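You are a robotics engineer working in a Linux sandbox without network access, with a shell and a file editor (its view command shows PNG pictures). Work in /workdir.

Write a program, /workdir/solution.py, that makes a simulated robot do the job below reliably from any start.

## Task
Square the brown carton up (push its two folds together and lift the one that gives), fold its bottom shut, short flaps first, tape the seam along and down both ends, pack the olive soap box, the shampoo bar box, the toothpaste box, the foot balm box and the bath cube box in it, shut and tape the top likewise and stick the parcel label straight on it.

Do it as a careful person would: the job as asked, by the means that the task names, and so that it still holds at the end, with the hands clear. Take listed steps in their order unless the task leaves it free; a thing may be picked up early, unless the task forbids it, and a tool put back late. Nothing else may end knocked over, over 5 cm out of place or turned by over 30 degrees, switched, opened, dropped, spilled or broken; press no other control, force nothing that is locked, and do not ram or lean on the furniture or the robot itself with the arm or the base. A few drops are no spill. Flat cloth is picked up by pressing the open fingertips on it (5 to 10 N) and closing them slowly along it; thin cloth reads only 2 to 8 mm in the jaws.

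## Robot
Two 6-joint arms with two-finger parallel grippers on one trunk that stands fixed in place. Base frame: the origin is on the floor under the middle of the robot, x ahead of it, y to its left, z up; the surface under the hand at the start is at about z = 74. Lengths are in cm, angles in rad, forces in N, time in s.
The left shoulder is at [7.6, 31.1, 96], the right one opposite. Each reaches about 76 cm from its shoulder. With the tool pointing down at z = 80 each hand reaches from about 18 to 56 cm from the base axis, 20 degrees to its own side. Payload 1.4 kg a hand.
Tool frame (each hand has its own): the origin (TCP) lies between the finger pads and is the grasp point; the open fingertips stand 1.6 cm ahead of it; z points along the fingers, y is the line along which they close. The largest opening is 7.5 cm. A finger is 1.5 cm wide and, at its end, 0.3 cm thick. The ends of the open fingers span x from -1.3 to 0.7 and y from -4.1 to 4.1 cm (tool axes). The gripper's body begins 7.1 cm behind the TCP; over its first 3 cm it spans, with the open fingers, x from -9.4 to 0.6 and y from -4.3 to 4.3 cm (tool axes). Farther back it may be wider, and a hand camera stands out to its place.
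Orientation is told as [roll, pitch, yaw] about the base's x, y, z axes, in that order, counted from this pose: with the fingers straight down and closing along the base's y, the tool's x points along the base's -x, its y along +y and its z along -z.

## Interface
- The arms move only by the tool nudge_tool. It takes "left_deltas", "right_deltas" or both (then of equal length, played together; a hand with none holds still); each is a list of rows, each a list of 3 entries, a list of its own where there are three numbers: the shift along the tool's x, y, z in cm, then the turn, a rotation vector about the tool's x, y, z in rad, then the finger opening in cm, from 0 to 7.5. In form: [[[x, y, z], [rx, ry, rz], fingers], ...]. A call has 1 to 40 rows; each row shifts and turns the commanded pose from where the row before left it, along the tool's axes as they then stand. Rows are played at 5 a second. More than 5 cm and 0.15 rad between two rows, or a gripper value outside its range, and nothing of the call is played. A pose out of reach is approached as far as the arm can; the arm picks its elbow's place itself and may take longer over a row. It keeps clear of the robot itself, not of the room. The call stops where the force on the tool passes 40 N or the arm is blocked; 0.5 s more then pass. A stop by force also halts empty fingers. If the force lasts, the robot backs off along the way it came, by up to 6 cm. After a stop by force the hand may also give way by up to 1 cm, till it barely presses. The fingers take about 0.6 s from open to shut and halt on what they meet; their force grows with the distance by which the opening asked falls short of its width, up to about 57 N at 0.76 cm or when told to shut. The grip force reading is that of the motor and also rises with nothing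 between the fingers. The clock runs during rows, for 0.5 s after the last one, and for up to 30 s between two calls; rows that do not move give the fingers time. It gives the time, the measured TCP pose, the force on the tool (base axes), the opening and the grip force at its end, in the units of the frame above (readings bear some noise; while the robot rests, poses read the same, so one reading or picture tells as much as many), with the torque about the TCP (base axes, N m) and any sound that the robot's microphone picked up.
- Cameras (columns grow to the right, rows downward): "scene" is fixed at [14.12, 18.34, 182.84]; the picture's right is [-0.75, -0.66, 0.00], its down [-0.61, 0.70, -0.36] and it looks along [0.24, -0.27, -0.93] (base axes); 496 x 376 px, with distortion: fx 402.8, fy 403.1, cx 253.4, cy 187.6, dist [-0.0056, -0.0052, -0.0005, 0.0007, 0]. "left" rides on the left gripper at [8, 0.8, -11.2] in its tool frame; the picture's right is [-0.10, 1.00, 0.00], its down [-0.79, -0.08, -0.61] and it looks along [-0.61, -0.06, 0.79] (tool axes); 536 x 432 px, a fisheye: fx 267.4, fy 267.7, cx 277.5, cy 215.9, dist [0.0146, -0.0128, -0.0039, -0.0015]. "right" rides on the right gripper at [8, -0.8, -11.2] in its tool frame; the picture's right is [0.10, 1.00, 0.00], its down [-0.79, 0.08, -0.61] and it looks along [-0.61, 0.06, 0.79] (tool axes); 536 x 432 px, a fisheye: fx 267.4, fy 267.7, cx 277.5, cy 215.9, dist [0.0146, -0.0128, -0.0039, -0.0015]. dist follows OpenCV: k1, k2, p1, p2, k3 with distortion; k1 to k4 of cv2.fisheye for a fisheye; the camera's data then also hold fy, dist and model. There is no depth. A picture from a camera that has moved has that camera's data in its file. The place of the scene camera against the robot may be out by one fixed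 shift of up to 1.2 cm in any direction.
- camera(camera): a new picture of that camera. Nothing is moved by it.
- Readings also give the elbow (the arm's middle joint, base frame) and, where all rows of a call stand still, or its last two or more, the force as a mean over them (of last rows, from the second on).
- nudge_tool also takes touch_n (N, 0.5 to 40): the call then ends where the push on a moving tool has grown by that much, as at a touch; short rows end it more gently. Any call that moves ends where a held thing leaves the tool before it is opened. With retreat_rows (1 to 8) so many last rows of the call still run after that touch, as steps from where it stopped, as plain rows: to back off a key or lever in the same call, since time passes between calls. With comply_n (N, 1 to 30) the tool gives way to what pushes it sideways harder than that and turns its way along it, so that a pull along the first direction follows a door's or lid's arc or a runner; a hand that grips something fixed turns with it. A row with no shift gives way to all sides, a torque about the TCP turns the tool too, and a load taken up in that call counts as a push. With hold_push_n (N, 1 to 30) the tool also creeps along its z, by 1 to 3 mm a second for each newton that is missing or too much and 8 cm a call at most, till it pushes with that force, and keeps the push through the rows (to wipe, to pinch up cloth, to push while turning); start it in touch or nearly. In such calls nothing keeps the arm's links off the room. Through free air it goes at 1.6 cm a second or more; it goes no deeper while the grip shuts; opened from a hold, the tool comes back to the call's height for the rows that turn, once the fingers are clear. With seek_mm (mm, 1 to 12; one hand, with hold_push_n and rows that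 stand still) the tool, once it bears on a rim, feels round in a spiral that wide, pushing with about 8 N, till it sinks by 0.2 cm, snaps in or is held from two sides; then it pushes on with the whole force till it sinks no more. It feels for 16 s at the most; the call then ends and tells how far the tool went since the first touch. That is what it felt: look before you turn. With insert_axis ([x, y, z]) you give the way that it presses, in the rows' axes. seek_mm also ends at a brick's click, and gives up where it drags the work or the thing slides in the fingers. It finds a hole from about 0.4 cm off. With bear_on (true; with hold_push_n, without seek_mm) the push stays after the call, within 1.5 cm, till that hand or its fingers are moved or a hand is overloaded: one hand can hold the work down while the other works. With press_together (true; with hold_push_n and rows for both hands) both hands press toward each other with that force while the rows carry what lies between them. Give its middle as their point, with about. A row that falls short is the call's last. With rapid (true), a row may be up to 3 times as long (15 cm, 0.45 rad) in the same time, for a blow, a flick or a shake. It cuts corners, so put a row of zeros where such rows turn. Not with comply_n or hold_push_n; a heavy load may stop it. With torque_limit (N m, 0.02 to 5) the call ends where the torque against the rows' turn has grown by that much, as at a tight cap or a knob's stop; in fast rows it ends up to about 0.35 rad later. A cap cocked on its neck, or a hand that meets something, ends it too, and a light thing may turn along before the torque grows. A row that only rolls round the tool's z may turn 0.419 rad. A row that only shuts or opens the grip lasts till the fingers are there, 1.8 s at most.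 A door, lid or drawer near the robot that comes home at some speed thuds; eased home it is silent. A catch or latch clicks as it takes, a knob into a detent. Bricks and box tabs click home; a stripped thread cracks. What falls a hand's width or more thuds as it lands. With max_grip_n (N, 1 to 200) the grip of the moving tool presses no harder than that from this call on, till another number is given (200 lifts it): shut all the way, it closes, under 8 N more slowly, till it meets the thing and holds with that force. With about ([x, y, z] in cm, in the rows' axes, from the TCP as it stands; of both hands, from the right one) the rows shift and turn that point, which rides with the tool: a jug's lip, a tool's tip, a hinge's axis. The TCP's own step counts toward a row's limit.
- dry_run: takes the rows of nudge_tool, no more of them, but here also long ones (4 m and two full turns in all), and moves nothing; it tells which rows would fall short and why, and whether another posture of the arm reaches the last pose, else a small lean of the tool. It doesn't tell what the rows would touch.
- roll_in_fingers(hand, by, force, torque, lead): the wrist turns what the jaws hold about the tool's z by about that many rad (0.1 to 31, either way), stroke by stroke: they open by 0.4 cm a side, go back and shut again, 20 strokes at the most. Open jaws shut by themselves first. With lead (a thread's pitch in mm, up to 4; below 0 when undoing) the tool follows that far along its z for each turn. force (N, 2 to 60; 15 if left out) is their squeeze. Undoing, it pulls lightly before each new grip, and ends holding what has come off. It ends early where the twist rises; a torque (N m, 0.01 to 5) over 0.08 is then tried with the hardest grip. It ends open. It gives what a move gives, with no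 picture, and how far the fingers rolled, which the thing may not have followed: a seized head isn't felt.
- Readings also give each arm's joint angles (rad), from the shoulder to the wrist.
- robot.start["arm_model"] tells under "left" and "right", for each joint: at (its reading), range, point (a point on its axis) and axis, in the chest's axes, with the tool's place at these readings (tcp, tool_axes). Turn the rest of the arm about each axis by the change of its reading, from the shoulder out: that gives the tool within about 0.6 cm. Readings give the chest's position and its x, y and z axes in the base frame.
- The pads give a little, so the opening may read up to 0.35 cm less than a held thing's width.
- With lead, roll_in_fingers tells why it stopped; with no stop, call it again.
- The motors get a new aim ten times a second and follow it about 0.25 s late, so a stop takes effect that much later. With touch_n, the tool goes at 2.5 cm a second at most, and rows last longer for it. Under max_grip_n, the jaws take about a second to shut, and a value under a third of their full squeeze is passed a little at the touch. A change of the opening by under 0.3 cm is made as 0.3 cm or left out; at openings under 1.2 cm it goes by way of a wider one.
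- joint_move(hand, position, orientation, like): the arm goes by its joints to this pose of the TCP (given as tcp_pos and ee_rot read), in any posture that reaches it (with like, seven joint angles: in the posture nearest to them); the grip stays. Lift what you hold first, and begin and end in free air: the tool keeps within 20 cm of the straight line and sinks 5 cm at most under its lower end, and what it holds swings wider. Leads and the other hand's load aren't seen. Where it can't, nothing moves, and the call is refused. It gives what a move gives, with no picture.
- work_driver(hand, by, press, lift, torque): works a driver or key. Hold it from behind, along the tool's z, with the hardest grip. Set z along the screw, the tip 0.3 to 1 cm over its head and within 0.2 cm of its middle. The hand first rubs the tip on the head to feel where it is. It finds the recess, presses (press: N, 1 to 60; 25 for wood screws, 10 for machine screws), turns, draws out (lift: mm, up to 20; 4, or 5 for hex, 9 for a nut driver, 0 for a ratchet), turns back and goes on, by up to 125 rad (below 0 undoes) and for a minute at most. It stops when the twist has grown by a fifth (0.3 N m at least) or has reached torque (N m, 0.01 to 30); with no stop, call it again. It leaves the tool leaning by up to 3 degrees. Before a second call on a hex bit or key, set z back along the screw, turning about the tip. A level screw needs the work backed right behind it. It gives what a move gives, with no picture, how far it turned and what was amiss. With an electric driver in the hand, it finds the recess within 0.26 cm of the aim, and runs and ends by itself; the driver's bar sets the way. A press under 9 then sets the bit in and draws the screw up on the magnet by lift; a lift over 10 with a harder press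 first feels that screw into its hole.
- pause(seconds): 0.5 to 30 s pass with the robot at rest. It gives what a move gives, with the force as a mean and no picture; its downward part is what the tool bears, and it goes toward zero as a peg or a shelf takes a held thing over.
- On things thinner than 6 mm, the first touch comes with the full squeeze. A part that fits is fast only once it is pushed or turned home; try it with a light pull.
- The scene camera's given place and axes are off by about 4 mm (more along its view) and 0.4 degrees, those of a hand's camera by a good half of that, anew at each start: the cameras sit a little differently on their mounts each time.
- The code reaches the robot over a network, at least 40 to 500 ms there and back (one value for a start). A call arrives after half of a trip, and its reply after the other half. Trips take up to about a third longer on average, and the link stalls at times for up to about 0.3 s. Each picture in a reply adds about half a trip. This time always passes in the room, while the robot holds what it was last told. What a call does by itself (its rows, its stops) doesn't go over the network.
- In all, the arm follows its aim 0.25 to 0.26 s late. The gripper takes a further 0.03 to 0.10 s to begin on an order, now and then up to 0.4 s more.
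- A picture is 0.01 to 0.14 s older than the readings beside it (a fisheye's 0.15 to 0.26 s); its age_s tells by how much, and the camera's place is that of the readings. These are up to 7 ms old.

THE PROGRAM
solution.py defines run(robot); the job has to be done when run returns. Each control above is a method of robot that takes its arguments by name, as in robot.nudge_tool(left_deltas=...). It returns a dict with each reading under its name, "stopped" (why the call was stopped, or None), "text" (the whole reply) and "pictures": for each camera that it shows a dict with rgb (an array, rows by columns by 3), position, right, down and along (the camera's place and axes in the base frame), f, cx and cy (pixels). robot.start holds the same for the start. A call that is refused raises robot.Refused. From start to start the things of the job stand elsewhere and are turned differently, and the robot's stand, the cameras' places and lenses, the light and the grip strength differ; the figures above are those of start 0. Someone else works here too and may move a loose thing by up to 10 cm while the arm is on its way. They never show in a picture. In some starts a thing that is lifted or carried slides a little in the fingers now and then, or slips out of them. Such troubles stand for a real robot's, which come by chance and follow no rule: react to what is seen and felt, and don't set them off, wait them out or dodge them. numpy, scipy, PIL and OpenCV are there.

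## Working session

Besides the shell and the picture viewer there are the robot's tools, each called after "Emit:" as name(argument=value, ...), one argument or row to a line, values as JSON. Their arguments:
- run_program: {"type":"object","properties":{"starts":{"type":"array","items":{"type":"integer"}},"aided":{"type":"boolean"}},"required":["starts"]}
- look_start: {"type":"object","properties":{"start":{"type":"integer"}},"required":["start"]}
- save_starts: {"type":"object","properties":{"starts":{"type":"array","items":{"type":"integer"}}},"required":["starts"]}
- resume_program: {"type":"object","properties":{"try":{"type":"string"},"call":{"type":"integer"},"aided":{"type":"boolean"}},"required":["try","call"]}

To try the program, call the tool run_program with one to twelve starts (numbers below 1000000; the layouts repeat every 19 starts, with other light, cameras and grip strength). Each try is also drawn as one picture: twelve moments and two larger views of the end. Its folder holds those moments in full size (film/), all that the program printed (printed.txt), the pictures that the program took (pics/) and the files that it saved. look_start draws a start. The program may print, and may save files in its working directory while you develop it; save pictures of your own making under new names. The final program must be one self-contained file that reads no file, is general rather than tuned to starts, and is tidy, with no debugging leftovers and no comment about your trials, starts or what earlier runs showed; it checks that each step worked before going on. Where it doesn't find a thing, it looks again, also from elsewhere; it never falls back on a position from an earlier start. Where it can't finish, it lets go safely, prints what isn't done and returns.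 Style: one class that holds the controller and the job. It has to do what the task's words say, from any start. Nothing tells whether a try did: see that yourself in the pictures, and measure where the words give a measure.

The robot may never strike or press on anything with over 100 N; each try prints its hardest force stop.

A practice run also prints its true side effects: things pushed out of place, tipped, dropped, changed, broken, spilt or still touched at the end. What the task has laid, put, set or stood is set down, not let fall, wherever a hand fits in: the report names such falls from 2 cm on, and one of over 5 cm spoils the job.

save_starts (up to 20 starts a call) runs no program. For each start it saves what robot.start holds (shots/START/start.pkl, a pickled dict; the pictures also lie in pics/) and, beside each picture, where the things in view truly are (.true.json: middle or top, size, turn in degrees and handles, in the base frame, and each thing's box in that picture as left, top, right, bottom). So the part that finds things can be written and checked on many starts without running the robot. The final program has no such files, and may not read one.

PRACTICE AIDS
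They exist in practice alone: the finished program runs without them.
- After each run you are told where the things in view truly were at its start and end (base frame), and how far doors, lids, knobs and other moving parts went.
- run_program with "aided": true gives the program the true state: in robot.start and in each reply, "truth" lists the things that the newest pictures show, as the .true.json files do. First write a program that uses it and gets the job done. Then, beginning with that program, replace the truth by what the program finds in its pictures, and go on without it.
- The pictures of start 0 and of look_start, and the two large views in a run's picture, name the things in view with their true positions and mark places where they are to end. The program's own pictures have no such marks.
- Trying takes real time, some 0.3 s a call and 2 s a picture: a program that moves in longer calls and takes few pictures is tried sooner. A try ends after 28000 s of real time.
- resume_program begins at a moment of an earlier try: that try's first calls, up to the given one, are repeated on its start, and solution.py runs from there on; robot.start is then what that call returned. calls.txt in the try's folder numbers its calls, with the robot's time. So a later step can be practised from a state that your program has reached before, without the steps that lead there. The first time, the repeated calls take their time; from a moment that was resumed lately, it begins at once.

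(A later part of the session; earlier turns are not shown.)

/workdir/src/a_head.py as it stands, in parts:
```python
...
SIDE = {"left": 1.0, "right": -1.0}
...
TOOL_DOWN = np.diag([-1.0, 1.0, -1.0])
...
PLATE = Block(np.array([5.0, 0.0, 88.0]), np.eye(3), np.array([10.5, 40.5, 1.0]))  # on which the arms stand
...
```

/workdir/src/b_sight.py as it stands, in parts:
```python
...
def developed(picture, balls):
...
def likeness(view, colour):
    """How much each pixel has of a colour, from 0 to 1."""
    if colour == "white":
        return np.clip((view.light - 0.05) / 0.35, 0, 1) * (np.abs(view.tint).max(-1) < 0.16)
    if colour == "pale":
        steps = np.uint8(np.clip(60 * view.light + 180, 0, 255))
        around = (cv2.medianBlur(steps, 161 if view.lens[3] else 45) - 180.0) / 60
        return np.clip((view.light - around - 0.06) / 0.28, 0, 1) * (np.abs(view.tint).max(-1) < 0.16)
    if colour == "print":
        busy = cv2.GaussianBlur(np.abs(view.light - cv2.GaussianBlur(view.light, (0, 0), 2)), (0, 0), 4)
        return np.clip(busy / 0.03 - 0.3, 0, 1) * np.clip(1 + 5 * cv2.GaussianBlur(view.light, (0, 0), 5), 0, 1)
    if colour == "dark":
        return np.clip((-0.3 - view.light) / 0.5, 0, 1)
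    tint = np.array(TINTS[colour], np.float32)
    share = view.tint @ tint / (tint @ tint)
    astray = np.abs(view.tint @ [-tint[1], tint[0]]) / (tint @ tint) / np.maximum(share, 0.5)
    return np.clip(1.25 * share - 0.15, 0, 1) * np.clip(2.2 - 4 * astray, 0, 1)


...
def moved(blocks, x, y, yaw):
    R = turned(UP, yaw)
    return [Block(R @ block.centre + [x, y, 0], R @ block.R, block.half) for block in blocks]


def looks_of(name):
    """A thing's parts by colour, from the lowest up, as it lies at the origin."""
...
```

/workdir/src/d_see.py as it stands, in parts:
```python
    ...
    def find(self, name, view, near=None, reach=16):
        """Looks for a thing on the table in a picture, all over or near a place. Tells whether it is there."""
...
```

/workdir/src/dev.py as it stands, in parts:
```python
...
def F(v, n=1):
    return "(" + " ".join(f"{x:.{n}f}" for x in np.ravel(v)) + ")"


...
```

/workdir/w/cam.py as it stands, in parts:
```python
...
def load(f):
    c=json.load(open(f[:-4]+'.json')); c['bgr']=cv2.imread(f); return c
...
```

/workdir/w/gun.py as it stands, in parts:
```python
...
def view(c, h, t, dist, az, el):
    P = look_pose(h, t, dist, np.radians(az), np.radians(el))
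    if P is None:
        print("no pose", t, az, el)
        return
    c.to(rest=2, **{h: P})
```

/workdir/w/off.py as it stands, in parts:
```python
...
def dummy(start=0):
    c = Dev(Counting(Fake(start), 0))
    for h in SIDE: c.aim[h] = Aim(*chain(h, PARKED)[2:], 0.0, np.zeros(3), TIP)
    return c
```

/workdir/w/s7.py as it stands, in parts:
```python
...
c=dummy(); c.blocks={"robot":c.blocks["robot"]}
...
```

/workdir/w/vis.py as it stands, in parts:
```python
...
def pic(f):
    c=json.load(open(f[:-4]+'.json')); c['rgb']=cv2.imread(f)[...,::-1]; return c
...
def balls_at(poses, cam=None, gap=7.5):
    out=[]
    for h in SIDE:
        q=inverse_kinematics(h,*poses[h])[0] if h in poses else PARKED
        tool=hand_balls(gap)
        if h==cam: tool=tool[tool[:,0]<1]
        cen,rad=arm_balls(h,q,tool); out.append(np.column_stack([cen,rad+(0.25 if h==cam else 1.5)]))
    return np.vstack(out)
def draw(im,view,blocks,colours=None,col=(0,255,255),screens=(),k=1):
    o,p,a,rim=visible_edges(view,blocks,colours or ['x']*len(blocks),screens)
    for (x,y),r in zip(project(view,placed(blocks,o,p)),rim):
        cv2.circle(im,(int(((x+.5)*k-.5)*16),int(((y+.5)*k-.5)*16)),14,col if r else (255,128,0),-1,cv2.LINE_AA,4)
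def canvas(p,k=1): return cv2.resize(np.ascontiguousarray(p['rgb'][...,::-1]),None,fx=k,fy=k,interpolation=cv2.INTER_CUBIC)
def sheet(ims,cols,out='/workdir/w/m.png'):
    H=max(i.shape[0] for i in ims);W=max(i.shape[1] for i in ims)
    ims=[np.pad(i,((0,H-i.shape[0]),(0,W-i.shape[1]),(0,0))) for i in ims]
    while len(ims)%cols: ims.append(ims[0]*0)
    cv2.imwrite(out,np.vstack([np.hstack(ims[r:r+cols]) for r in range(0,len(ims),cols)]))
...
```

```bash
cd /workdir && cat src/f_flaps.py src/g_boxes.py; cat build.py
```

```text
    # ---------------------------------------------------------------- shutting and taping

    def at_flap(self, k, posture, bent, push=0.0, off=0.0, along=0.0):
        """The aim that has the shut fingertips on the outside of a flap that is bent in so far."""
        spin, lean, sweep = posture
        crease, out = side_of(self.carton, k)
        flap = flap_of(self.carton, k, bent).R
        lean = min(lean, np.interp(bent, [10, 90], [80, 25]) if k % 2 else 171 - bent)
        R = tilted(spin, lean, sweep * np.interp(bent, [60, 130], [1, 0.3]), -out)
        radius = 5.6 if k % 2 else 6.3
        edge = TIP + np.array([0.75, 0.3, 0.0]) * np.clip(-5 * flap[:, 0] @ R, -1, 1)
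        spot = crease + radius * flap[:, 2] + (0.2 + off) * flap[:, 0] + along * self.seam()[1]
        return fingertip(spot, R, 0.0, -push * flap[:, 0], edge)

    def folding(self, angles):
        """Flaps that go through these angles, for each side its own, as obstacles that give way to the fingertips."""
        ways = [[flap_of(self.carton, k, bent) for bent in way] for k, way in angles.items()]
        return [Block(np.array([[flap.centre - 2.0 * flap.R[:, 0]] for flap in way]),
                      np.array([flap.R for flap in way]), way[0].half) for way in ways]

    def shut_short_flaps(self, **last):
        """Pushes the short flaps in and creases them, each hand to its last angle."""
        tube, sides = self.carton, self.ends(self.carton)

        def way(hand, count):
            return np.minimum(np.linspace(0, max(last.values()), count), last[hand])

        def plan(hand, *posture):
            return [self.at_flap(sides[hand], posture, 0, 0, 3.0),
                    *(self.at_flap(sides[hand], posture, bent, 4.5) for bent in way(hand, 6))]

        self.blocks["short flaps"] = self.folding({sides[hand]: [0, *way(hand, 6)] for hand in SIDE})
        try:
            chosen = self.choose_pair(plan, FLAP_POSTURES, "fold the short flaps", ("carton", "walls", *BOXES),
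                                      need=1.0, enough=2.0, count=20)
        finally:
            self.note(tube)

        def both(steps):
            return {hand: [self.at_flap(sides[hand], chosen[hand], *step) for step in steps(hand)] for hand in SIDE}

        self.travel(**both(lambda hand: [(0, 0, 3.0)]))
        self.move(**both(lambda hand: [(bent, min(4.5, bent / 5)) for bent in way(hand, 12)]), step=1.3)
        self.dbg("pushed", *SIDE)  #dbg
        self.wait(10)
        self.move(**both(lambda hand: [(last[hand] - back, 0, off) for back, off in
                                       ((12, 0), (30, 0), (45, 0), (58, 0), (60, 2))]), step=2.0)
        flaps = {sides[hand]: 0.75 * (last[hand] - 25) for hand in SIDE}
        self.note(tube._replace(flaps=tuple(flaps.get(k, 0) for k in range(4))))

    def pin_short_flap(self):
        """Presses the right short flap onto the boxes, hard enough to hold the carton still. Gives the way back."""
        top, d, across = self.seam()

        def plan(_, *posture):
            return [fingertip(top + along * d - 2.3 * across + z * UP, tilted(*posture, d), 0.0, -push * UP)
                    for along, z, push in ((-13, 6, 0), (-8.6, 4, 0), (-8.6, 0, 8), (-8.6, -1.2, 22))]

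        self.blocks["long flaps"] += [flap_of(self.carton, self.ends(self.carton, 1)["left"], bent) for bent in (25, 50, 70, 90)]
        options = choices(graded(range(0, 360, 15)), graded(range(-20, 21, 10), 10, 100), graded(range(-20, 21, 10), 0, 50))
        aims = plan("right", *self.choose(["right"], plan, options, "hold the short flap down",
                                          ignore=("carton", "walls", "short flaps", *BOXES), enough=1.5)[1])
        self.travel(right=aims[0])
        self.move(right=aims[1:], step=1.5)
        self.dbg("pinned", "right")  #dbg
        return aims[1::-1]

    def slipperiness(self, hand, k, along, posture):
        """How readily the fingertips slide on a long flap that they push, for the way the arm gives."""
        aim, flap = self.at_flap(k, posture, 15, 0, 0, along), flap_of(self.carton, k, 15).R
        q = inverse_kinematics(hand, aim.p, aim.R)[0]
        levers = joint_torques(hand, q, aim.p + aim.R @ aim.at, flap[:, [2, 0]])
        give = levers.T @ (levers / STIFFNESS[:, None])
        steadiness = np.linalg.eigvalsh(np.linalg.pinv(give) + 1.25 * np.array([[0, 1], [1, 0]]))[0]
        return max(1.8 - steadiness, 0) + 5 * abs(give[0, 1])

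    def shut_long_flaps(self):
        """Pushes the long flaps in: together, or the far one first while a short flap that stands up is held down."""
        tube, sides = self.carton, self.ends(self.carton, 1)
        steps = [(0, 0, 3.0), (0, 0, 0), (6, 2, 0), (12, 5, 0), *((bent, 8.5, 0) for bent in range(20, 91, 10)), (90, 16, 0)]
        back = [(75, 0, 0), (55, 0, 0), (45, 0, 2)]

        def aims(hand, option, part):
            return [self.at_flap(sides[hand], option[1], *step, option[0]) for step in part]

        def plan(hand, *option):
            return aims(hand, option, steps[:1] + steps[1::2])

        def push(hands, alongs):
            self.blocks["long flaps"] = self.folding({sides[hand]: [0] + [s[0] for s in steps[1::2]] for hand in hands})
            postures = choices(graded(range(0, 360, 20)), graded(range(40, 81, 10)), graded(range(-60, 61, 15), 0, 150))
            options = {hand: sorted((cost + self.slipperiness(hand, sides[hand], *option), option)
                                    for cost, option in choices(alongs, postures)) for hand in hands}
            rules = dict(ignore=("carton", "walls", "short flaps", *BOXES), enough=2.0)
            try:
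                if len(hands) == 2:
                    chosen = self.choose_pair(plan, options, "fold the long flaps", need=1.0, count=30, **rules)
                else:
                    chosen = dict([self.choose(hands, plan, options[hands[0]], "fold a long flap", **rules)])
            finally:
                self.note(self.carton)
            print("      slip", [F(self.slipperiness(h, sides[h], *o), 2) for h, o in chosen.items()])  #dbg
            print("      lead", [F(np.linalg.norm(self.command(h, aims(h, o, steps[-1:])[0])[0] - aims(h, o, steps[-1:])[0].p)) for h, o in chosen.items()])  #dbg
            self.travel(**{hand: aims(hand, option, steps[:1]) for hand, option in chosen.items()})
            for part in (steps[1:4], steps[4:6], steps[6:9], steps[9:]):
                self.move(**{hand: aims(hand, option, part) for hand, option in chosen.items()}, step=1.5)
                self.dbg("pushed", *chosen)  #dbg
            return chosen

        if tube.shut:
            away = self.pin_short_flap()
            chosen = push(["left"], graded((-5, -3.5), -5, 5))
            self.note(tube._replace(flaps=tuple(0 if k == sides["right"] else 90 for k in range(4))))
            self.move(right=away, step=2.5)
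            chosen.update(push(["right"], graded((-5, -3.5, -2), chosen["left"][0], 5)))
        else:
            chosen = push(SIDE, graded((0,)))
        self.wait(2)
        self.move(**{hand: aims(hand, option, back) for hand, option in chosen.items()}, step=2.0)
        self.note(tube._replace(flaps=(90, 50, 90, 50)))

    def seam(self):
        """The middle of the shut carton's top, the way along the seam toward the left, and the way across it."""
        d = self.carton.R[:, 0] * np.sign(self.carton.R[1, 0])
        return self.carton.centre + (HINGE[1] + CARD / 2) * UP, d, np.cross(d, UP)

    def hold_seam(self):
        """Presses both long flaps down with the left hand's two fingers."""
        top, d, _ = self.seam()

        def plan(hand, slant):
            return [fingertip(top + 7.5 * d + z * UP, leaning(-d, slant, d), gap, -push * UP, np.array([0.4, 0.0, 1.6]))
                    for z, gap, push in ((9, 7.5, 0), (4.5, 7.5, 0), (2.8, 6.6, 8), (0.1, 5.6, 16))]

        option = self.choose(["left"], plan, choices(graded(range(0, 51, 10), 30, 40)), "hold the flaps down",
                             ignore=CARTON)[1]
        aims = plan("left", *option)
        self.travel(left=aims[0], ignore=("carton",))
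        self.move(left=aims[1:], step=1.2, rest=2)
        self.note(self.carton._replace(flaps=(90, 90, 90, 90)))

    def gun_aim(self, centre, R, gap=0.0, push=None):
        hold = frame(turned([0, 1, 0], -18) @ -UP, AHEAD)
        return Aim(centre + R @ GUN_GRIP, R @ hold, gap, push, hold.T @ (GUN_ROLLER - GUN_GRIP))

    def swung_gun(self, by, gap, z=0.0):
        """The aim at the gun's handle when the gun is turned on the spot from where it lay."""
        gun, turn = self.gun_home, turned(UP, by)
        pivot = gun.centre + 4 * gun.R[:, 0]
        return self.gun_aim(pivot + turn @ (gun.centre - pivot) + z * UP, turn @ gun.R, gap)

    def take_gun(self):
        self.gun_home = self.blocks["gun"][0]

        def plan(hand, by):
            first = self.swung_gun(0, 7.5)._replace(R=self.swung_gun(by, 0).R)
            return [first._replace(p=first.p + 8 * UP), first, self.swung_gun(by, 7.5), self.swung_gun(by, 7.5, 8)]

        by, = self.choose(["right"], plan, choices(graded(range(0, 46, 2), 0, 15)), "take the tape gun",
                          ignore=("gun", "table"))[1]
        aims = plan("right", by)
        self.travel(right=aims[0])
        self.move(right=aims[1], step=2.0)
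        self.move(right=[self.swung_gun(by, 7.5 - 0.07 * (40 - min(by, 40))), self.swung_gun(by, 3.2)],
                  step=1.0, rest=1, max_grip_n=200)
        self.fingers("right", 0.0)
        self.dbg("gun", "right")  #dbg
        hold = self.gun_aim(np.zeros(3), np.eye(3))
        balls = [(x, -1.66, 0, 1.8) for x in (-14, -11.5, -9)] + [(14.15, -4.8, z, 1.2) for z in (-1.7, 0, 1.7)]
        balls += [(*(np.array([3.7, 1.05, 0]) + 2.6 * heading(a)), 2.8) for a in range(0, 360, 60)]
        balls = np.array(balls + [(10.5, -3.3, z, 1.6) for z in (-1.4, 1.4)])
        balls[:, :3] = (balls[:, :3] - hold.p) @ hold.R
        self.held["right"] = Load(balls, (np.array([1.0, 0.0, -0.3]) - hold.p) @ hold.R, 4.5)
        self.gun_turn = by
        del self.blocks["gun"]
        self.move(right=self.swung_gun(by, 0.0, 8), step=2.0)

    def return_gun(self):
        by = self.gun_turn
        self.travel(right=self.swung_gun(by, 0.0, 7))
        self.move(right=[self.swung_gun(by, 0.0, 1.5)], step=2.0)
        self.move(right=self.swung_gun(by, 0.0)._replace(push=-5.5 * UP), step=0.5)
        self.held["right"] = None
        self.move(right=self.swung_gun(by, 0.0))
        self.fingers("right", 7.5)
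        if by > 8:
            back = self.swung_gun(0, 7.5)._replace(R=self.aim["right"].R)
            self.move(right=back._replace(p=back.p + 2.3 * self.gun_home.R[:, 1]), step=1.2)
            self.move(right=back)
        self.move(right=self.shifted("right", 8 * UP))
        self.blocks["gun"] = [self.gun_home]

    def roller(self, along, height, lean, forward=0.0, down=0.0, aside=0.0):
        """The aim that has the gun's roller there at the seam, its handle leaning forward, with that push."""
        top, d, across = self.seam()
        R = turned(d, 3.5) @ turned(across, -lean) @ np.column_stack([-UP, -d, -across])
        spot = top + along * d + height * UP + (aside + self.roller_offset) * across
        return self.gun_aim(spot - R @ GUN_ROLLER, R, 0.0, forward * d - down * UP)

    def roll(self, *steps, step=1.5):
        """Takes the roller through these steps. Gives where it is then read: along the seam and over the top."""
        self.move(right=[self.roller(*s) for s in steps], step=step, turn=0.08)
        self.dbg_roller(steps[-1])  #dbg
        top, d, _ = self.seam()
        off = self.point("right", self.aim["right"].at) - top
        return off @ d, off[2]

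    def side_hold(self):
        """Aims for the left hand to press on the carton's top from the side, out of the gun's way."""
        top, d, across = self.seam()

        def plan(hand, along, spin, lean, sweep):
            R = tilted(spin, lean, sweep, -across)
            return [fingertip(top + along * d + 6.3 * across + z * UP, R, 0.0, -push * UP)
                    for z, push in ((3, 0), (0, 16))]

        later = self.joints_at("right", [self.roller(*s) for s in ((-2, 1.2, -5), (4, 1.2, 20), (10, 1.2, 42),
                                                                  (13, -6, 50), (19, -6, 35))])
        options = choices(graded((-3, 0, 3), 0, 20), graded(range(0, 360, 45)), graded(range(0, 46, 15), 30, 100),
                          graded(range(-45, 46, 15), 0, 100))
        found = self.ranked("left", plan, options, (*CARTON, "arm"), count=60)
        if not found:
            raise Trouble("there is no way to hold the carton for the tape")
        return max(found, key=lambda f: f[0] + min(2.5, self.arms_apart(
            "right", later, self.joints_at("left", f[2])[1], None, 0.0).min()))[2]

    def tape(self):
        """Lays one strip up the right end, along the seam and down the left end, and pulls it off there."""
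        d = self.seam()[1]
        end, leg = LONG + CARD + 1.2, 7.0
        self.roller_offset = 0.0
        steady = self.side_hold()
        self.travel(right=self.roller(-end - 3.5, 4, 8))
        self.hold_seam()
        self.dbg("hold", "left")  #dbg
        self.roll((-8, 4, -5), step=2.5)
        self.dbg_pictures()  #dbg
        _, level = self.roll((-8, 3.5, -5, 0, 0, -5.5), (-8, 1.2, -5, 0, 3, -5.5))
        self.roll((-8, level + 2, -5, 0, 0, -5.5), (-end - 3.5, level + 2, 6), (-end - 3.5, level - leg, -5), step=2.0)
        wall, _ = self.roll((-end, level - leg, -5), (-end, level - leg, -5, 4.5))
        self.dbg_pictures()  #dbg
        _, z = self.roll((wall, level - leg, -5, 7), (wall, level - 3.3, -5, 7, -1))
        self.roll((wall, 2 * level - 5.3 - z, -5, 6.5, -1))
        self.roll((wall, level - 2, -5, 0.8))
        for over in (0.7, 1.4, 2.1):
            along, z = self.roll((wall, level + over, -5, 0.5, -0.5), (wall + 2, level + over, -5, 0, -0.5))
            if along > wall + 1.4:
                break
        else:
            raise Trouble("the roller does not get onto the carton")
        self.roll((along, level, -5, 0.3, 2), (along, level, -5, 0.5, 9))
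        self.roll((wall + 9.5, level, -5, 1.5, 12))
        self.dbg_pictures()  #dbg
        self.move(left=self.shifted("left", 3 * UP + 1 * d))
        self.travel(left=steady[0]._replace(gap=0.0))
        self.move(left=steady[1], step=1.2)
        self.dbg("steady", "left")  #dbg
        far = wall + 2 * end
        self.roll((far - 10, level, 20, 1.5, 10), (far - 5.5, level, 42, 1, 9), step=2.0)
        self.dbg_pictures()  #dbg
        _, level = self.roll((far - 4, level, 50, 1, 7.5))
        for along in np.arange(far - 2.4, far + 3.5, 0.8):
            wall, z = self.roll((along, level, 50, 1, 7))
            if z < level - 1.2:
                break
        else:
            raise Trouble("the roller does not get off the carton")
        self.roll((wall, z, 50), (wall, level - 2.6, 50))
        wall, _ = self.roll((wall - 1.5, level - 2.6, 50, -3, 0.8))
        self.roll((wall, level - 2.4, 50, -5, 0.8), (wall, level - leg - 0.6, 50, -5, 1))
        self.dbg_pictures()  #dbg
        self.roll((wall, level - leg, 50), (wall + 1.5, level - leg, 40))
        for out in (3, 5, 7, 9, 11):
            self.roll((wall + out, level - leg + 0.3 * out, 30))
            if "snap" in self.last["text"]:
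                break
        self.move(left=steady[0])

    # ---------------------------------------------------------------- the boxes

    @staticmethod
    def box_grip(box, quarter, pitch, offset, twist=0.0):
        """The tool's pose at a box, and the box's width between the fingers."""
        x = turned(UP, 90 * quarter) @ box.R[:, 0]
        R = turned(UP, twist) @ leaning(x, pitch, x)
        spot = box.centre + offset * x + (box.half[2] - 0.3) * UP
        return Aim(spot, R, 7.5), 2 * box.half[1 - quarter % 2]

    @staticmethod
    def as_load(box, aim):
        r = box.half.min()
        spread = [np.linspace(r - half, half - r, int(half / r + 0.99)) for half in box.half]
        centres = (box.centre + np.array(list(itertools.product(*spread))) @ box.R.T - aim.p) @ aim.R
        return Load(np.column_stack([centres, np.full(len(centres), r + 0.2)]), (box.centre - aim.p) @ aim.R, 0.7)

    def box_grips(self, name, hand, twists=(0,)):
        """The ways in which a hand can take a box, the best first."""
        box = self.blocks[name][0]

        def plan(_, *option):
            aim = self.box_grip(box, *option)[0]
            return [aim._replace(p=aim.p + z * UP) for z in (7, 3, 0)]

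        spare = min(box.half[0] - 1.6, 2.6)
        options = choices(graded((0, 1, 2, 3) if box.half[0] < 3 else (0, 2)), graded(range(-50, 21, 10), -20, 200),
                          graded((-spare, 0, spare), 0, 10), graded(twists, 0, 25))
        return self.ranked(hand, plan, options, (name,), need=0.2, enough=1.0, count=len(options))

    def pick(self, hand, name, grip):
        """Takes a box and lifts it. Tells whether it is in the fingers."""
        box = self.blocks[name][0]
        aim, width = self.box_grip(box, *grip)
        self.travel(**{hand: aim._replace(p=aim.p + 7 * UP)})
        self.move(**{hand: aim}, step=2.0)
        self.fingers(hand, 0.0, rest=5, max_grip_n=14)
        self.dbg("picked " + name, hand)  #dbg
        if abs(self.opening(hand) - width) > 0.6:
            self.fingers(hand, 7.5)
            self.move(**{hand: self.shifted(hand, 7 * UP)})
            return False
        self.held[hand] = self.as_load(box, self.box_grip(box, *grip[:3])[0])
        del self.blocks[name]
        self.move(**{hand: self.shifted(hand, 7 * UP)}, step=2.0)
        return True

    def let_go(self, hand, name, box, gap):
        self.held[hand] = None
        self.fingers(hand, gap)
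        self.blocks[name] = [box]

    def pack(self, name):
        """Sets a box down at its place in the carton, leaning so that the hand keeps to the carton's middle."""
        hand, box = "left", self.blocks[name][0]
        along, side, inner, roll, height = PLACES[name]
        _, d, across = self.seam()
        floor = np.array([*self.carton.centre[:2], TABLE + 2 * CARD + height])

        def setting(grip, tilt, up, share=1.0, back=0.0):
            aim, width = self.box_grip(box, *grip[:3])
            lying = turned(UP, bearing(d) - bearing(box.R[:, 0]) - 90 * grip[0])
            turn = turned(d, -side * roll * share) @ turned(across, tilt) @ lying
            low = ((corners([box]) - box.centre) @ turn[2]).min()
            aside = side * (inner + width / 2) * across
            centre = floor + (along - back) * d + share * aside * np.cos(np.radians(1.6 * roll)) + (up - low) * UP
            flat = Block(floor + along * d + aside + box.half[2] * UP, lying @ box.R, box.half)
            return Aim(centre + turn @ (aim.p - box.centre), turn @ aim.R, width + 1.1), flat

        def plan(_, grip, tilt, back):
            return [setting(grip, tilt, *step)[0] for step in
                    ((0.5,), (2, 1, back), (4.5, 1, back), (7.5, 0.75, back), (10.5, 0.5, back), (19.3 - height, 0.3, back))]

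        grips = [(-score, option) for score, option, _ in self.box_grips(name, hand)]
        options = choices(grips, graded((-8, -4, 0, 4, 8), 0, 40), graded((0, -0.8), 0, 10))
        option = self.choose([hand], plan, options, "pack the " + name, ignore=("carton", *BOXES), need=0.1, enough=3)[1]
        aims = plan(hand, *option)
        print("      clear", [self.nearest(hand, a) for a in aims], "tcp", F([(aims[0].p - floor) @ v for v in (d, across, UP)]))  #dbg
        if not self.pick(hand, name, option[0]):
            return False
        self.travel(left=aims[-1]._replace(gap=0.0))
        self.move(left=[aim._replace(gap=0.0) for aim in aims[-2::-1]], step=2.0)
        self.dbg("set " + name, hand)  #dbg
        self.let_go(hand, name, setting(*option[:2], 0)[1], aims[0].gap)
        self.move(left=[self.shifted(hand, 2.5 * UP), *aims[3:]])
        return True

    def put_aside(self, name, spots):
        """Sets a box down on one of these spots, lying along the arm."""
        hand, box = "left", self.blocks[name][0]

        def setting(grip, spot, turn):
            aim = self.box_grip(box, *grip[:3])[0]
            lying = turned(UP, bearing(spot - np.array([6.0, 30.0, 0.0])) + turn - bearing(box.R[:, 0]) - 90 * grip[0])
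            flat = Block(np.array([*spot[:2], box.centre[2]]), lying @ box.R, box.half)
            return Aim(flat.centre + lying @ (aim.p - box.centre), lying @ aim.R, 7.5), flat

        def plan(_, *option):
            aim = setting(*option)[0]
            return [aim, aim._replace(p=aim.p + 7 * UP)]

        grips = [(-score, option) for score, option, _ in self.box_grips(name, hand, (0, -15, 15, -28, 28))[:6]]
        option = self.choose([hand], plan, choices(grips, spots, graded((180, 150, 210, 120, 240, 90, 270), 180, 100)),
                             "move the " + name, ignore=(name,), need=0.3, enough=1.0)[1]
        if not self.pick(hand, name, option[0]):
            return False
        down, over = plan(hand, *option)
        self.travel(left=over._replace(gap=0.0))
        self.move(left=down._replace(gap=0.0), step=2.0)
        self.let_go(hand, name, setting(*option)[1], 7.5)
        self.move(left=over)
        return True
"""usage: build.py extra.py [state.pkl]   (dev build)  |  build.py final"""
import sys, glob, base64, zlib, pickle
parts = sorted(glob.glob('/workdir/src/[a-y]_*.py'))
s = "".join(open(p).read() for p in parts)
if sys.argv[1] == 'final':
    s += open('/workdir/src/z_run.py').read()
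    s = ''.join(l for l in s.splitlines(True) if '#dbg' not in l)
else:
    st = ''
    if len(sys.argv) > 2:
        raw = open(sys.argv[2], 'rb').read()
        st = base64.b64encode(zlib.compress(raw)).decode()
        print('resume at call', pickle.loads(raw)[:2])
    s += open('/workdir/src/dev.py').read() + f"\nSTATE = '{st}'\n" + open(sys.argv[1]).read()
compile(s, 'solution.py', 'exec')
open('/workdir/solution.py', 'w').write(s)
```

```bash
cd /workdir && cat w/e38.py w/e39.py w/v6.py w/vis.py w/dry.py w/off.py; sed -n 1,200p w/e35.py
```

```text
def lab(c, s=""):
    t = [t for t in c.robot.truth or [] if "label" in t["name"] and "feeder" not in t["name"]]
    top, d, n = c.seam()
    print("     ", c.robot.n, s, [(F([(x["centre"] - top) @ v for v in (d, n, UP)]), x["yaw"], x["tilt"], x["foot_top_z"], x["size"]) for x in t], c.opening("right"), F(c.felt("right")), c.last["stopped"], *re.findall("heard.*", c.last["text"]))

def run(robot):
    c, stage = make(robot, Dev)
    c.blocks["gun"] = [Block(np.array([45.5, -46.5, 76.9]), turned(UP, 30), GUN_HALF)]
    L = np.array([66.0, -35.0, 81.5]); y = AHEAD
    top, d, n = c.seam()
    def hold(spot, y, psi, pitch, gap):
        z = turned(UP, psi) @ y
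        return fingertip(spot, turned(np.cross(UP, y), pitch) @ frame(z, -np.cross(UP, z)), gap)
    psi = 10
    E = top - 5.7 * d - 2.5 * n
    def lay(phi, gap=0.0, back=0.0):
        return hold(E + (9.5 * np.cos(np.radians(phi)) + back) * d + 9.5 * np.sin(np.radians(phi)) * UP, -d, psi, 27, gap)
    if stage == "back2":
        aims = [hold(L - (4 + b) * y + h * UP, y, psi, 27, g) for b, h, g in ((6, 0, 2.5), (0, 0, 2.5), (3, 1, 0), (8, 7, 0), (9, 14, 0))]
        c.travel(right=aims[0]); c.move(right=aims[1], step=1.0, rest=1); c.fingers("right", 0.0, rest=5, max_grip_n=30)
        c.move(right=aims[2:], step=1.2); c.robot.camera(camera="scene"); lab(c)
        c.look_from(["left"], top - 2.5 * n, (25, 30), (60, 70, 80, 90), (20, 30, 40))
        a = lay(45); c.travel(right=a._replace(p=a.p + 5 * UP), rest=2); c.robot.camera(camera="scene"); c.robot.camera(camera="right"); lab(c)
        c.mark("over")
    for phi in (45, 35, 25, 15, 8):
        c.move(right=lay(phi), step=1.0, rest=1); c.robot.camera(camera="left"); lab(c, phi)
    c.mark("laid")
    a = lay(8, 1.5); c.move(right=a._replace(p=a.p + 0.7 * UP), rest=3); c.robot.camera(camera="left"); lab(c, "open")
    for back in (1.5, 3, 6):
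        a = lay(8, 1.5, back); c.move(right=a._replace(p=a.p + 0.7 * UP), step=0.7); c.robot.camera(camera="left"); lab(c, back)
    c.move(right=c.shifted("right", 6 * UP)); c.robot.camera(camera="left"); lab(c); c.robot.camera(camera="scene")
    c.mark("left")

def run(robot):
    c, stage = make(robot, Dev)
    c.true_start()
    c.blocks["leaflet"] = [Block(np.array([72.0, -5, 87]), np.eye(3), np.array([12.0, 30, 14]))]
    log = []
    def shoot(hand):
        r = c.robot.camera(camera=hand)
        log.append((hand, {k: v for k, v in r.items() if k not in ("pictures",)}, c.sent[hand]))
    rng = np.random.default_rng(3)
    centre = c.carton.centre
    for hand in SIDE:
        n = 0
        for _ in range(400):
            R = tilted(rng.uniform(0, 360), rng.uniform(-20, 55), rng.uniform(-35, 35), heading(-35 * SIDE[hand]))
            look = R @ np.array([-0.61, 0, 0.79])
            if look[2] > -0.6: continue
            target = centre + np.array([rng.uniform(-5, 5), rng.uniform(0, 15) * SIDE[hand], 0])
            aim = fingertip(target - rng.uniform(24, 32) * look, R, 7.5, None, np.array([8.0, 0, -11.2]))
            reach, clear = c.rate(hand, [aim])
            if reach < 0.1 or clear < 3: continue
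            c.travel(**{hand: aim}, rest=2); shoot(hand); n += 1
            if n == 12: break
        c.park(hand)
    pickle.dump(log, open("log.pkl", "wb"))
    c.slide_flat(np.array([42.0, -9.0]), -90)
    c.park(); c.see_carton()
from vis import *
from s12 import truth
ims=[]
for N in eval(sys.argv[1]):
    T=truth(N); st=pickle.load(open(f'/workdir/shots/{N}/start.pkl','rb')); c=dummy(N)
    poses={h:(np.array(st[h+'_tcp_pos']),Rotation.from_euler("xyz",st[h+"_ee_rot"]).as_matrix()@TOOL_DOWN) for h in SIDE}
    f=f'/workdir/runs/072_start{N}/pics/002_scene.png'; p=st['pictures']['scene']
    if os.path.exists(f): p=pic(f); poses={}
    v=developed(p,balls_at(poses)); im=canvas(p); errs={}
    def found(name,view,s,support,pose):
        t=T.get({"gun":"blue tape gun","feeder":"parcel label","flat":"brown carton"}.get(name,name)); e=None
        if t:
            ce=np.array(t['centre'])+(8*heading(t['yaw']) if name=="flat" else 0)
            e=np.r_[pose[:2]-ce[:2],wrapped(pose[2]-t['yaw']-90*(name=="feeder"),90 if name in("shampoo bar box","foot balm box") else 180 if name in BOXES else 360)]
        errs[name]=(s,support,e,pose)
    c.dbg_found=found
    for name in ("leaflet","feeder","gun","flat",*BOXES):
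        if c.find(name,v): draw(im,v,c.blocks["walls" if name=="flat" else name],screens=[PLATE])
        else: errs.pop(name)
    med=np.median([e[:2] for _,_,e,_ in errs.values() if e is not None],0)
    print(N,F(med),*[f"{k[:4]} {s:.2f}/{u:.2f} {F(e-[*med,0]) if e is not None else F(val,0)}" for k,(s,u,e,val) in errs.items() if e is None or np.abs((e-[*med,0])*[1,1,.15]).max()>0.5])
    H=table_outline(v,[x[:2] for x in c.poses.values()])[:,0]; cv2.polylines(im,[np.int32(project(v,np.c_[H,np.full(len(H),74)]))],True,(0,0,255))
    ims.append(cv2.resize(im,None,fx=.76,fy=.76,interpolation=cv2.INTER_AREA))
sheet(ims,5)
from off import *
import json, os, time
def pic(f):
    c=json.load(open(f[:-4]+'.json')); c['rgb']=cv2.imread(f)[...,::-1]; return c
def mount(hand,N):
    st=pickle.load(open(f'/workdir/shots/{N}/start.pkl','rb')); p=st['pictures'][hand]
    R=Rotation.from_euler("xyz",st[hand+"_ee_rot"]).as_matrix()@TOOL_DOWN
    return R.T@(np.array(p['position'])-st[hand+'_tcp_pos']), R.T@np.column_stack([p[k] for k in ('right','down','along')])
def tool_of(p,hand,N=0):
    t,M=mount(hand,N); u,_,v=np.linalg.svd(np.column_stack([p[k] for k in ('right','down','along')])@M.T); R=u@v
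    return np.array(p['position'])-R@t,R
def balls_at(poses, cam=None, gap=7.5):
    out=[]
    for h in SIDE:
        q=inverse_kinematics(h,*poses[h])[0] if h in poses else PARKED
        tool=hand_balls(gap)
        if h==cam: tool=tool[tool[:,0]<1]
        cen,rad=arm_balls(h,q,tool); out.append(np.column_stack([cen,rad+(0.25 if h==cam else 1.5)]))
    return np.vstack(out)
def draw(im,view,blocks,colours=None,col=(0,255,255),screens=(),k=1):
    o,p,a,rim=visible_edges(view,blocks,colours or ['x']*len(blocks),screens)
    for (x,y),r in zip(project(view,placed(blocks,o,p)),rim):
        cv2.circle(im,(int(((x+.5)*k-.5)*16),int(((y+.5)*k-.5)*16)),14,col if r else (255,128,0),-1,cv2.LINE_AA,4)
def canvas(p,k=1): return cv2.resize(np.ascontiguousarray(p['rgb'][...,::-1]),None,fx=k,fy=k,interpolation=cv2.INTER_CUBIC)
def sheet(ims,cols,out='/workdir/w/m.png'):
    H=max(i.shape[0] for i in ims);W=max(i.shape[1] for i in ims)
    ims=[np.pad(i,((0,H-i.shape[0]),(0,W-i.shape[1]),(0,0))) for i in ims]
    while len(ims)%cols: ims.append(ims[0]*0)
    cv2.imwrite(out,np.vstack([np.hstack(ims[r:r+cols]) for r in range(0,len(ims),cols)]))
def flat_tube(f):
    u=heading(f['yaw']); return on_table(Tube(np.array(f["centre"])+8*u,np.column_stack([u,UP,np.cross(u,UP)]),2.0,False,(0,0,0,0)))
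"""runs solution.py against a fake robot that follows exactly (reach check). usage: dry.py"""
import sys, pickle, numpy as np
from scipy.spatial.transform import Rotation
g = {}; exec(open('/workdir/solution.py').read(), g)
import json, glob
N = int(sys.argv[1]) if len(sys.argv) > 1 else 17
FAKE = {t["name"].replace("brown carton ", ""): t for f in glob.glob(f'/workdir/shots/{N}/pics/*.true.json') for t in (lambda d: d if isinstance(d, list) else d.get('things', d.get('truth')))(json.load(open(f)))}
FAKE.setdefault("blue tape gun", dict(centre=[47.6, -48.2, 76.9], yaw=0, size=[30.7, 12.5, 5.8]))
class R:
    Refused = RuntimeError
    def __init__(s):
        s.start = pickle.load(open(f'/workdir/shots/{N}/start.pkl', 'rb')); s.n = 0; s.t = 0
    def reply(s):
        c = s.c; d = dict(c.last, stopped=None, text="", truth=None)
        for h in ("left", "right"):
            p, Rm = c.command(h, c.aim[h]._replace(push=None)) if False else (c.aim[h].p, c.aim[h].R)
            d[h + "_tcp_pos"] = p; d[h + "_ee_rot"] = Rotation.from_matrix(Rm @ g["TOOL_DOWN"].T).as_euler("xyz"); d[h + "_finger_gap"] = c.aim[h].gap
        return d
    def nudge_tool(s, **k):
        s.n += 1; s.t += 0.5 + 0.2 * len(k.get("left_deltas") or k.get("right_deltas")); return s.reply()
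    def camera(s, **k): return s.reply()
    def pause(s, **k): return s.reply()
r = R(); make = g["make"]
def mk(robot, cls):
    c, st = make(robot, cls); r.c = c; roll = c.roll
    def fake_roll(*steps, **k):
        a, z = roll(*steps, **k)
        return (a, z - 3) if len(steps) == 1 and len(steps[0]) == 5 and steps[0][4] == 7 and a > 12.5 else (a, z)
    c.roll = fake_roll; c.fake = FAKE; c.opening = lambda h: (c.aim[h].gap or getattr(c, "_w", 0)); bg = c.box_grip; c.box_grip = lambda *a: (lambda r: (setattr(c, "_w", r[1]), r)[1])(bg(*a)); c.mark = lambda n: print("==", n); return c, st
g["make"] = mk
g["run"](r); print("calls", r.n, "time", round(r.t))
"""offline harness: from off import *; c=dummy()"""
import glob, pickle, sys
exec("".join(open(p).read() for p in sorted(glob.glob('/workdir/src/[a-y]_*.py'))) + open('/workdir/src/dev.py').read())
class Fake:
    Refused = RuntimeError
    def __init__(s, start=0): s.start = pickle.load(open(f'/workdir/shots/{start}/start.pkl','rb'))
def dummy(start=0):
    c = Dev(Counting(Fake(start), 0))
    for h in SIDE: c.aim[h] = Aim(*chain(h, PARKED)[2:], 0.0, np.zeros(3), TIP)
    return c

FOLD, TAPE, PACK = (np.array([41.0, -4.0]), -90), (np.array([40.5, -7.0]), -31), (np.array([40.0, 0.0]), -41)
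def run(robot):
    c, stage = make(robot, Dev)
    steps = ["upright", "placed", "packed", "fold2", "shorts2", "swung2", "longs2", "gun2", "taped2", "back2"]
    todo = steps[steps.index(stage) + 1 if stage else 0:]
    for step in todo:
        if step == "placed":
            for name, spot in (("foot balm box", (38, 40)), ("shampoo bar box", (30, 36)), ("bath cube box", (50, 38))):
                c.put_aside(name, [(0, np.array([*spot, 0.0]))])
            c.park(); true_blocks(c, c.truth("", "scene", True))
            c.swing_round(*PACK); c.park(); c.see_carton(); true_blocks(c, c.truth("", "scene", True))
        if step == "packed":
            for name in PLACES:
                try:
                    c.pack(name)
                except Trouble as e:
                    print(e)
                    c.put_aside(name, [(0, np.array([42.0, 28.0, 0]))])
                    true_blocks(c, {k: t for k, t in c.truth("", "scene", True).items() if k == name})
                    c.pack(name)
                c.park("left"); c.see_carton(); c.true_boxes()
        if step == "fold2":
            c.swing_round(*FOLD); c.see_carton(); c.true_boxes()
        if step == "shorts2":
            c.shut_short_flaps(left=152, right=108); c.see_carton()
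        if step == "swung2":
            c.swing_round(*TAPE); c.see_carton()
        if step == "longs2":
            c.shut_long_flaps(); c.see_carton(); assert min(c.carton.flaps) > 35
        if step == "gun2":
            c.park(); c.blocks["gun"] = [Block(np.array([46.3, -46.9, 76.9]), turned(UP, 21), GUN_HALF)]; c.take_gun(); c.see_carton()
        if step == "taped2":
            c.tape(); c.park("left")
        if step == "back2":
            c.return_gun(); c.park(); c.see_carton()
        c.mark(step)
```

View /workdir/w/rect.png

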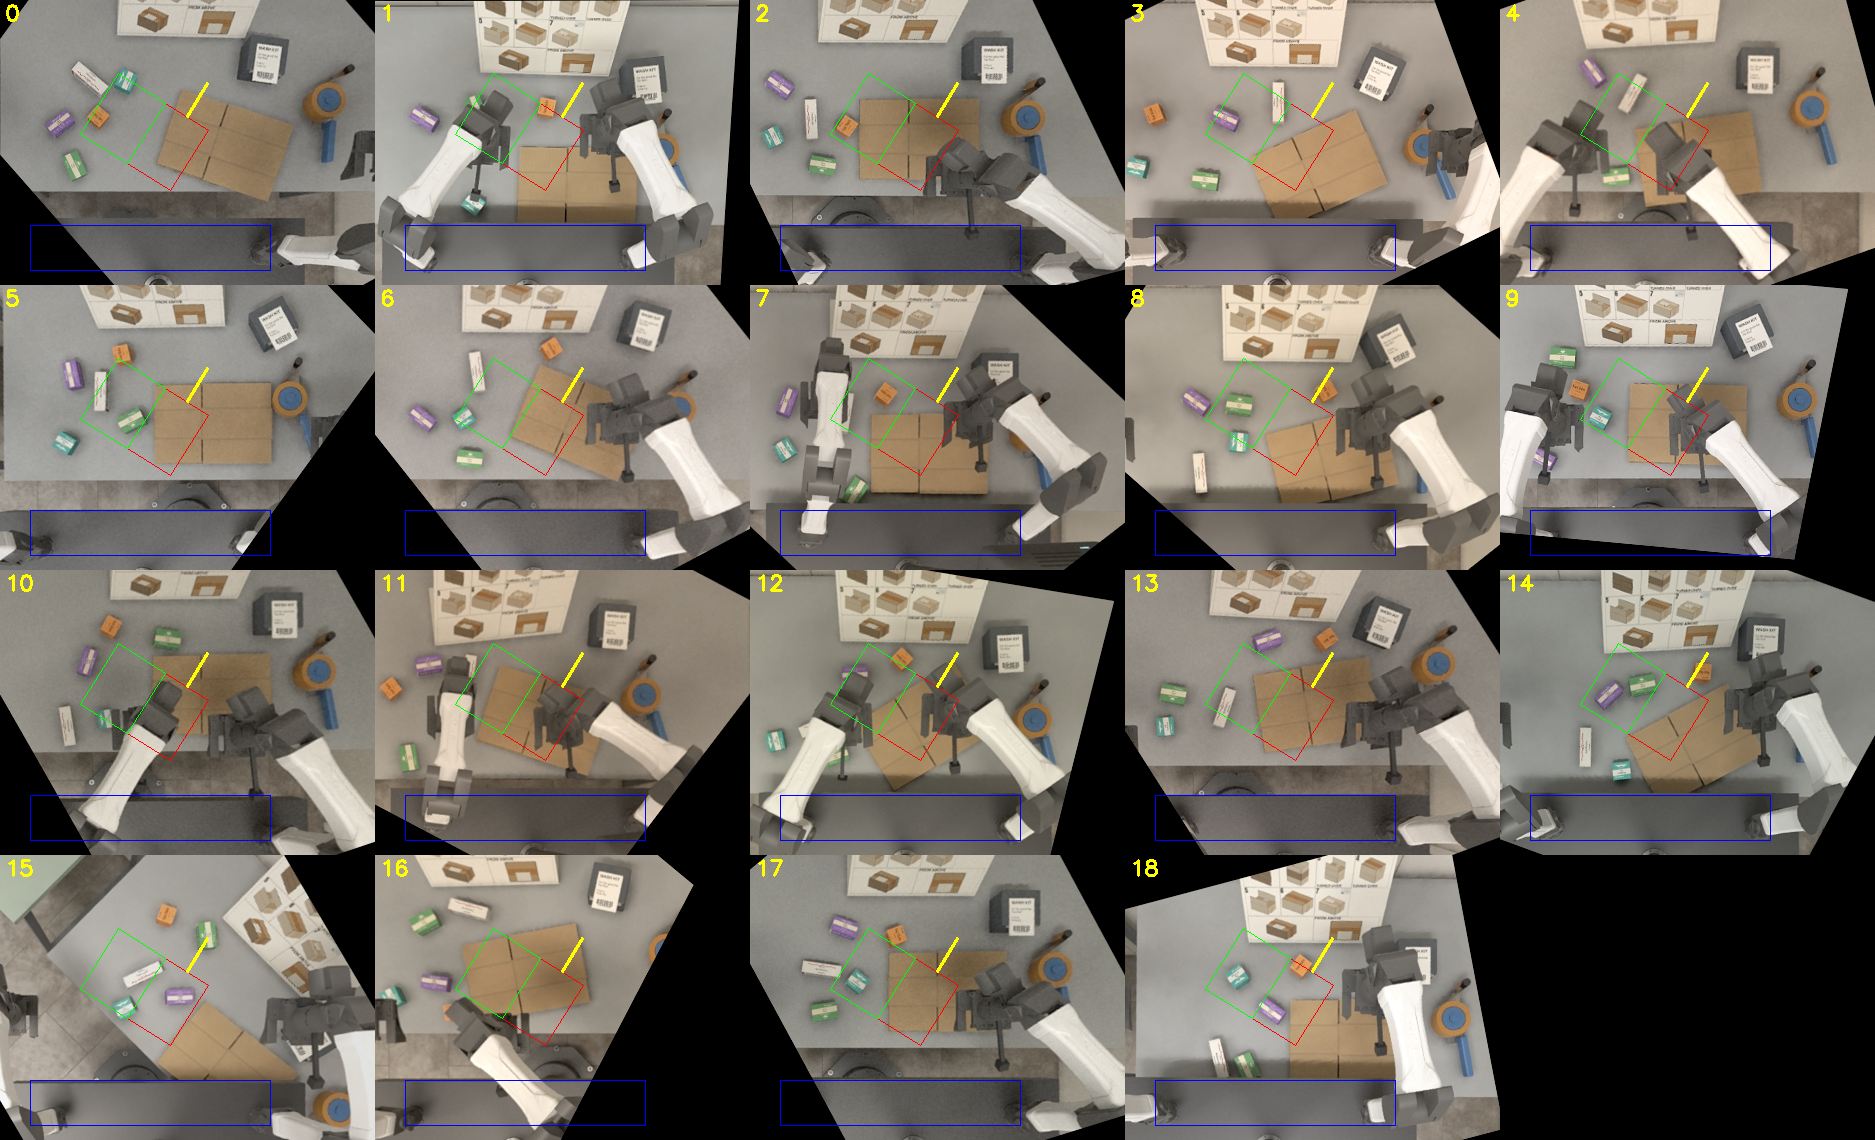

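```bash
cd /workdir/w && cat > v7.py <<'E'
from vis import *
ims=[]
for N in eval(sys.argv[1]):
    st=pickle.load(open(f'/workdir/shots/{N}/start.pkl','rb'))
    poses={h:(np.array(st[h+'_tcp_pos']),Rotation.from_euler("xyz",st[h+"_ee_rot"]).as_matrix()@TOOL_DOWN) for h in SIDE}
    f=f'/workdir/runs/072_start{N}/pics/002_scene.png'; p=st['pictures']['scene']
    if os.path.exists(f): p=pic(f); poses={}
    v=developed(p,balls_at(poses)); im=canvas(p)
    g=np.uint8(np.clip(v.light*300+100,0,255))
    ims+= [cv2.resize(x,None,fx=.7,fy=.7,interpolation=cv2.INTER_AREA) for x in (im,cv2.cvtColor(g,cv2.COLOR_GRAY2BGR))]
sheet(ims,4)
E
python3 v7.py "(17,12,9,15,18,13)"
```

```text
(no output)
```

View /workdir/w/m.png

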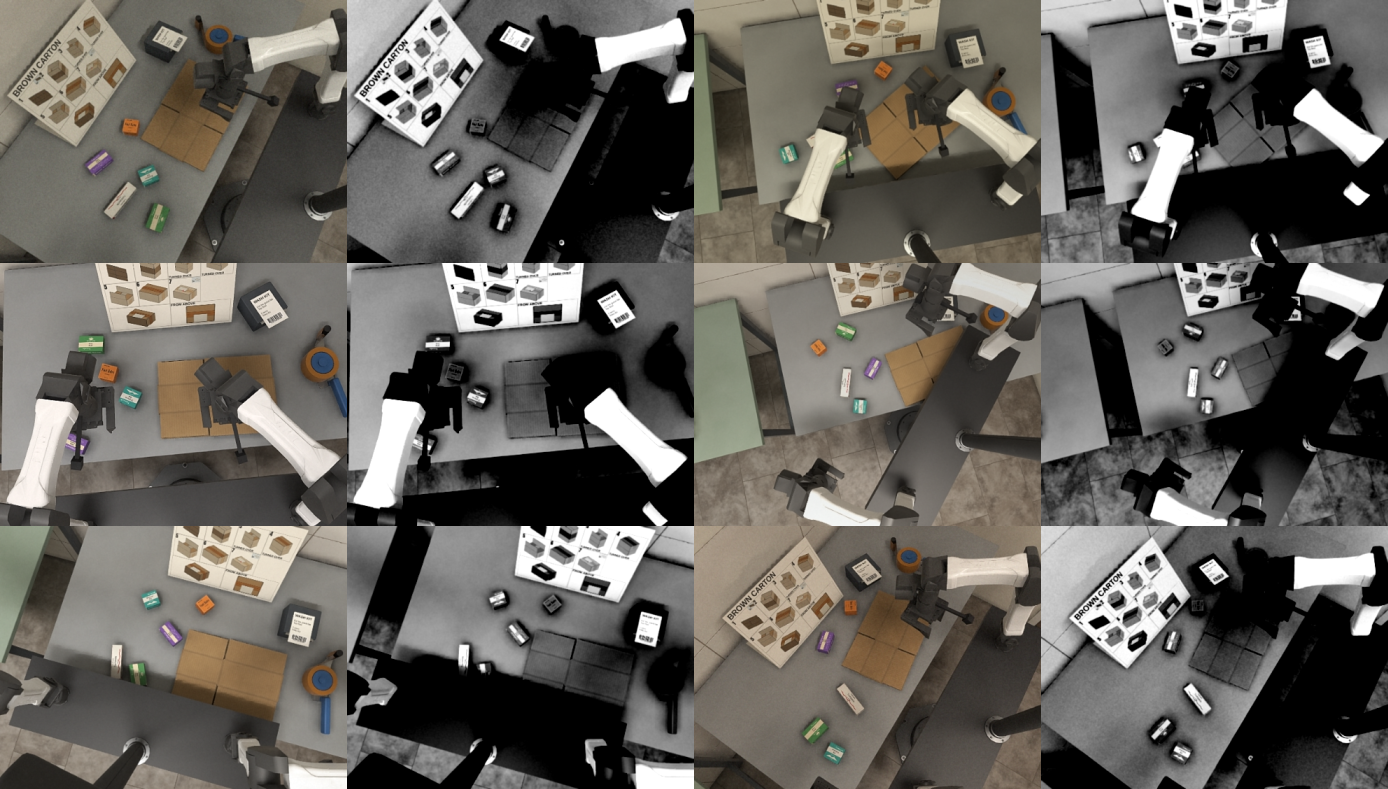

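```bash
cd /workdir && python3 - <<'E'
import re
p='src/b_sight.py'; s=open(p).read()
old=s[s.index('    if colour == "print":'):s.index('    if colour == "dark":')]
new='''    if colour == "print":
        paper = np.clip((view.light - 0.08) / 0.2, 0, 1) * (np.abs(view.tint).max(-1) < 0.25)
        sheet = cv2.morphologyEx(np.float32(paper), cv2.MORPH_CLOSE, np.ones((21, 21), np.uint8))
        return sheet * np.clip(cv2.GaussianBlur(sheet - np.float32(paper), (0, 0), 12) / 0.08, 0.3, 1)
'''
s=s.replace(old,new); open(p,'w').write(s)
E
cd w && cat > v8.py <<'E'
from vis import *
ims=[]
for N in eval(sys.argv[1]):
    st=pickle.load(open(f'/workdir/shots/{N}/start.pkl','rb')); c=dummy(N)
    poses={h:(np.array(st[h+'_tcp_pos']),Rotation.from_euler("xyz",st[h+"_ee_rot"]).as_matrix()@TOOL_DOWN) for h in SIDE}
    f=f'/workdir/runs/072_start{N}/pics/002_scene.png'; p=st['pictures']['scene']
    if os.path.exists(f): p=pic(f); poses={}
    v=developed(p,balls_at(poses)); im=canvas(p)
    c.dbg_found=lambda name,view,s,u,pose: print(N,F([s,u],2),F(pose))
    if c.find("leaflet",v): draw(im,v,moved([b for _,bs in looks_of("leaflet") for b in bs],*c.poses["leaflet"]),screens=[PLATE])
    ims.append(cv2.resize(im,None,fx=.6,fy=.6,interpolation=cv2.INTER_AREA))
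sheet(ims,5)
E
python3 v8.py "range(19)"
```

```text
0 (0.21 1.00) (67.3 -8.7 0.0)
1 (0.25 1.00) (64.0 -6.3 0.0)
2 (0.22 1.00) (67.0 8.3 0.0)
3 (0.22 1.00) (59.0 0.7 0.0)
4 (0.18 1.00) (65.7 -1.0 5.0)
5 (0.19 1.00) (74.3 -3.7 0.0)
6 (0.27 1.00) (73.3 0.0 0.0)
7 (0.23 1.00) (64.3 2.3 0.0)
8 (0.22 1.00) (55.7 -3.7 0.0)
9 (0.24 1.00) (68.3 1.0 0.0)
10 (0.27 1.00) (79.0 -7.7 0.0)
11 (0.24 1.00) (65.7 9.3 5.0)
12 (0.23 1.00) (64.3 0.0 -5.0)
13 (0.22 1.00) (72.0 1.7 -5.0)
14 (0.24 1.00) (62.0 -6.0 5.0)
15 (0.31 1.00) (62.0 -55.0 70.0)
16 (0.23 1.00) (70.0 6.3 5.0)
17 (0.26 1.00) (75.0 -3.0 0.0)
18 (0.21 1.00) (52.3 -12.0 0.0)
```

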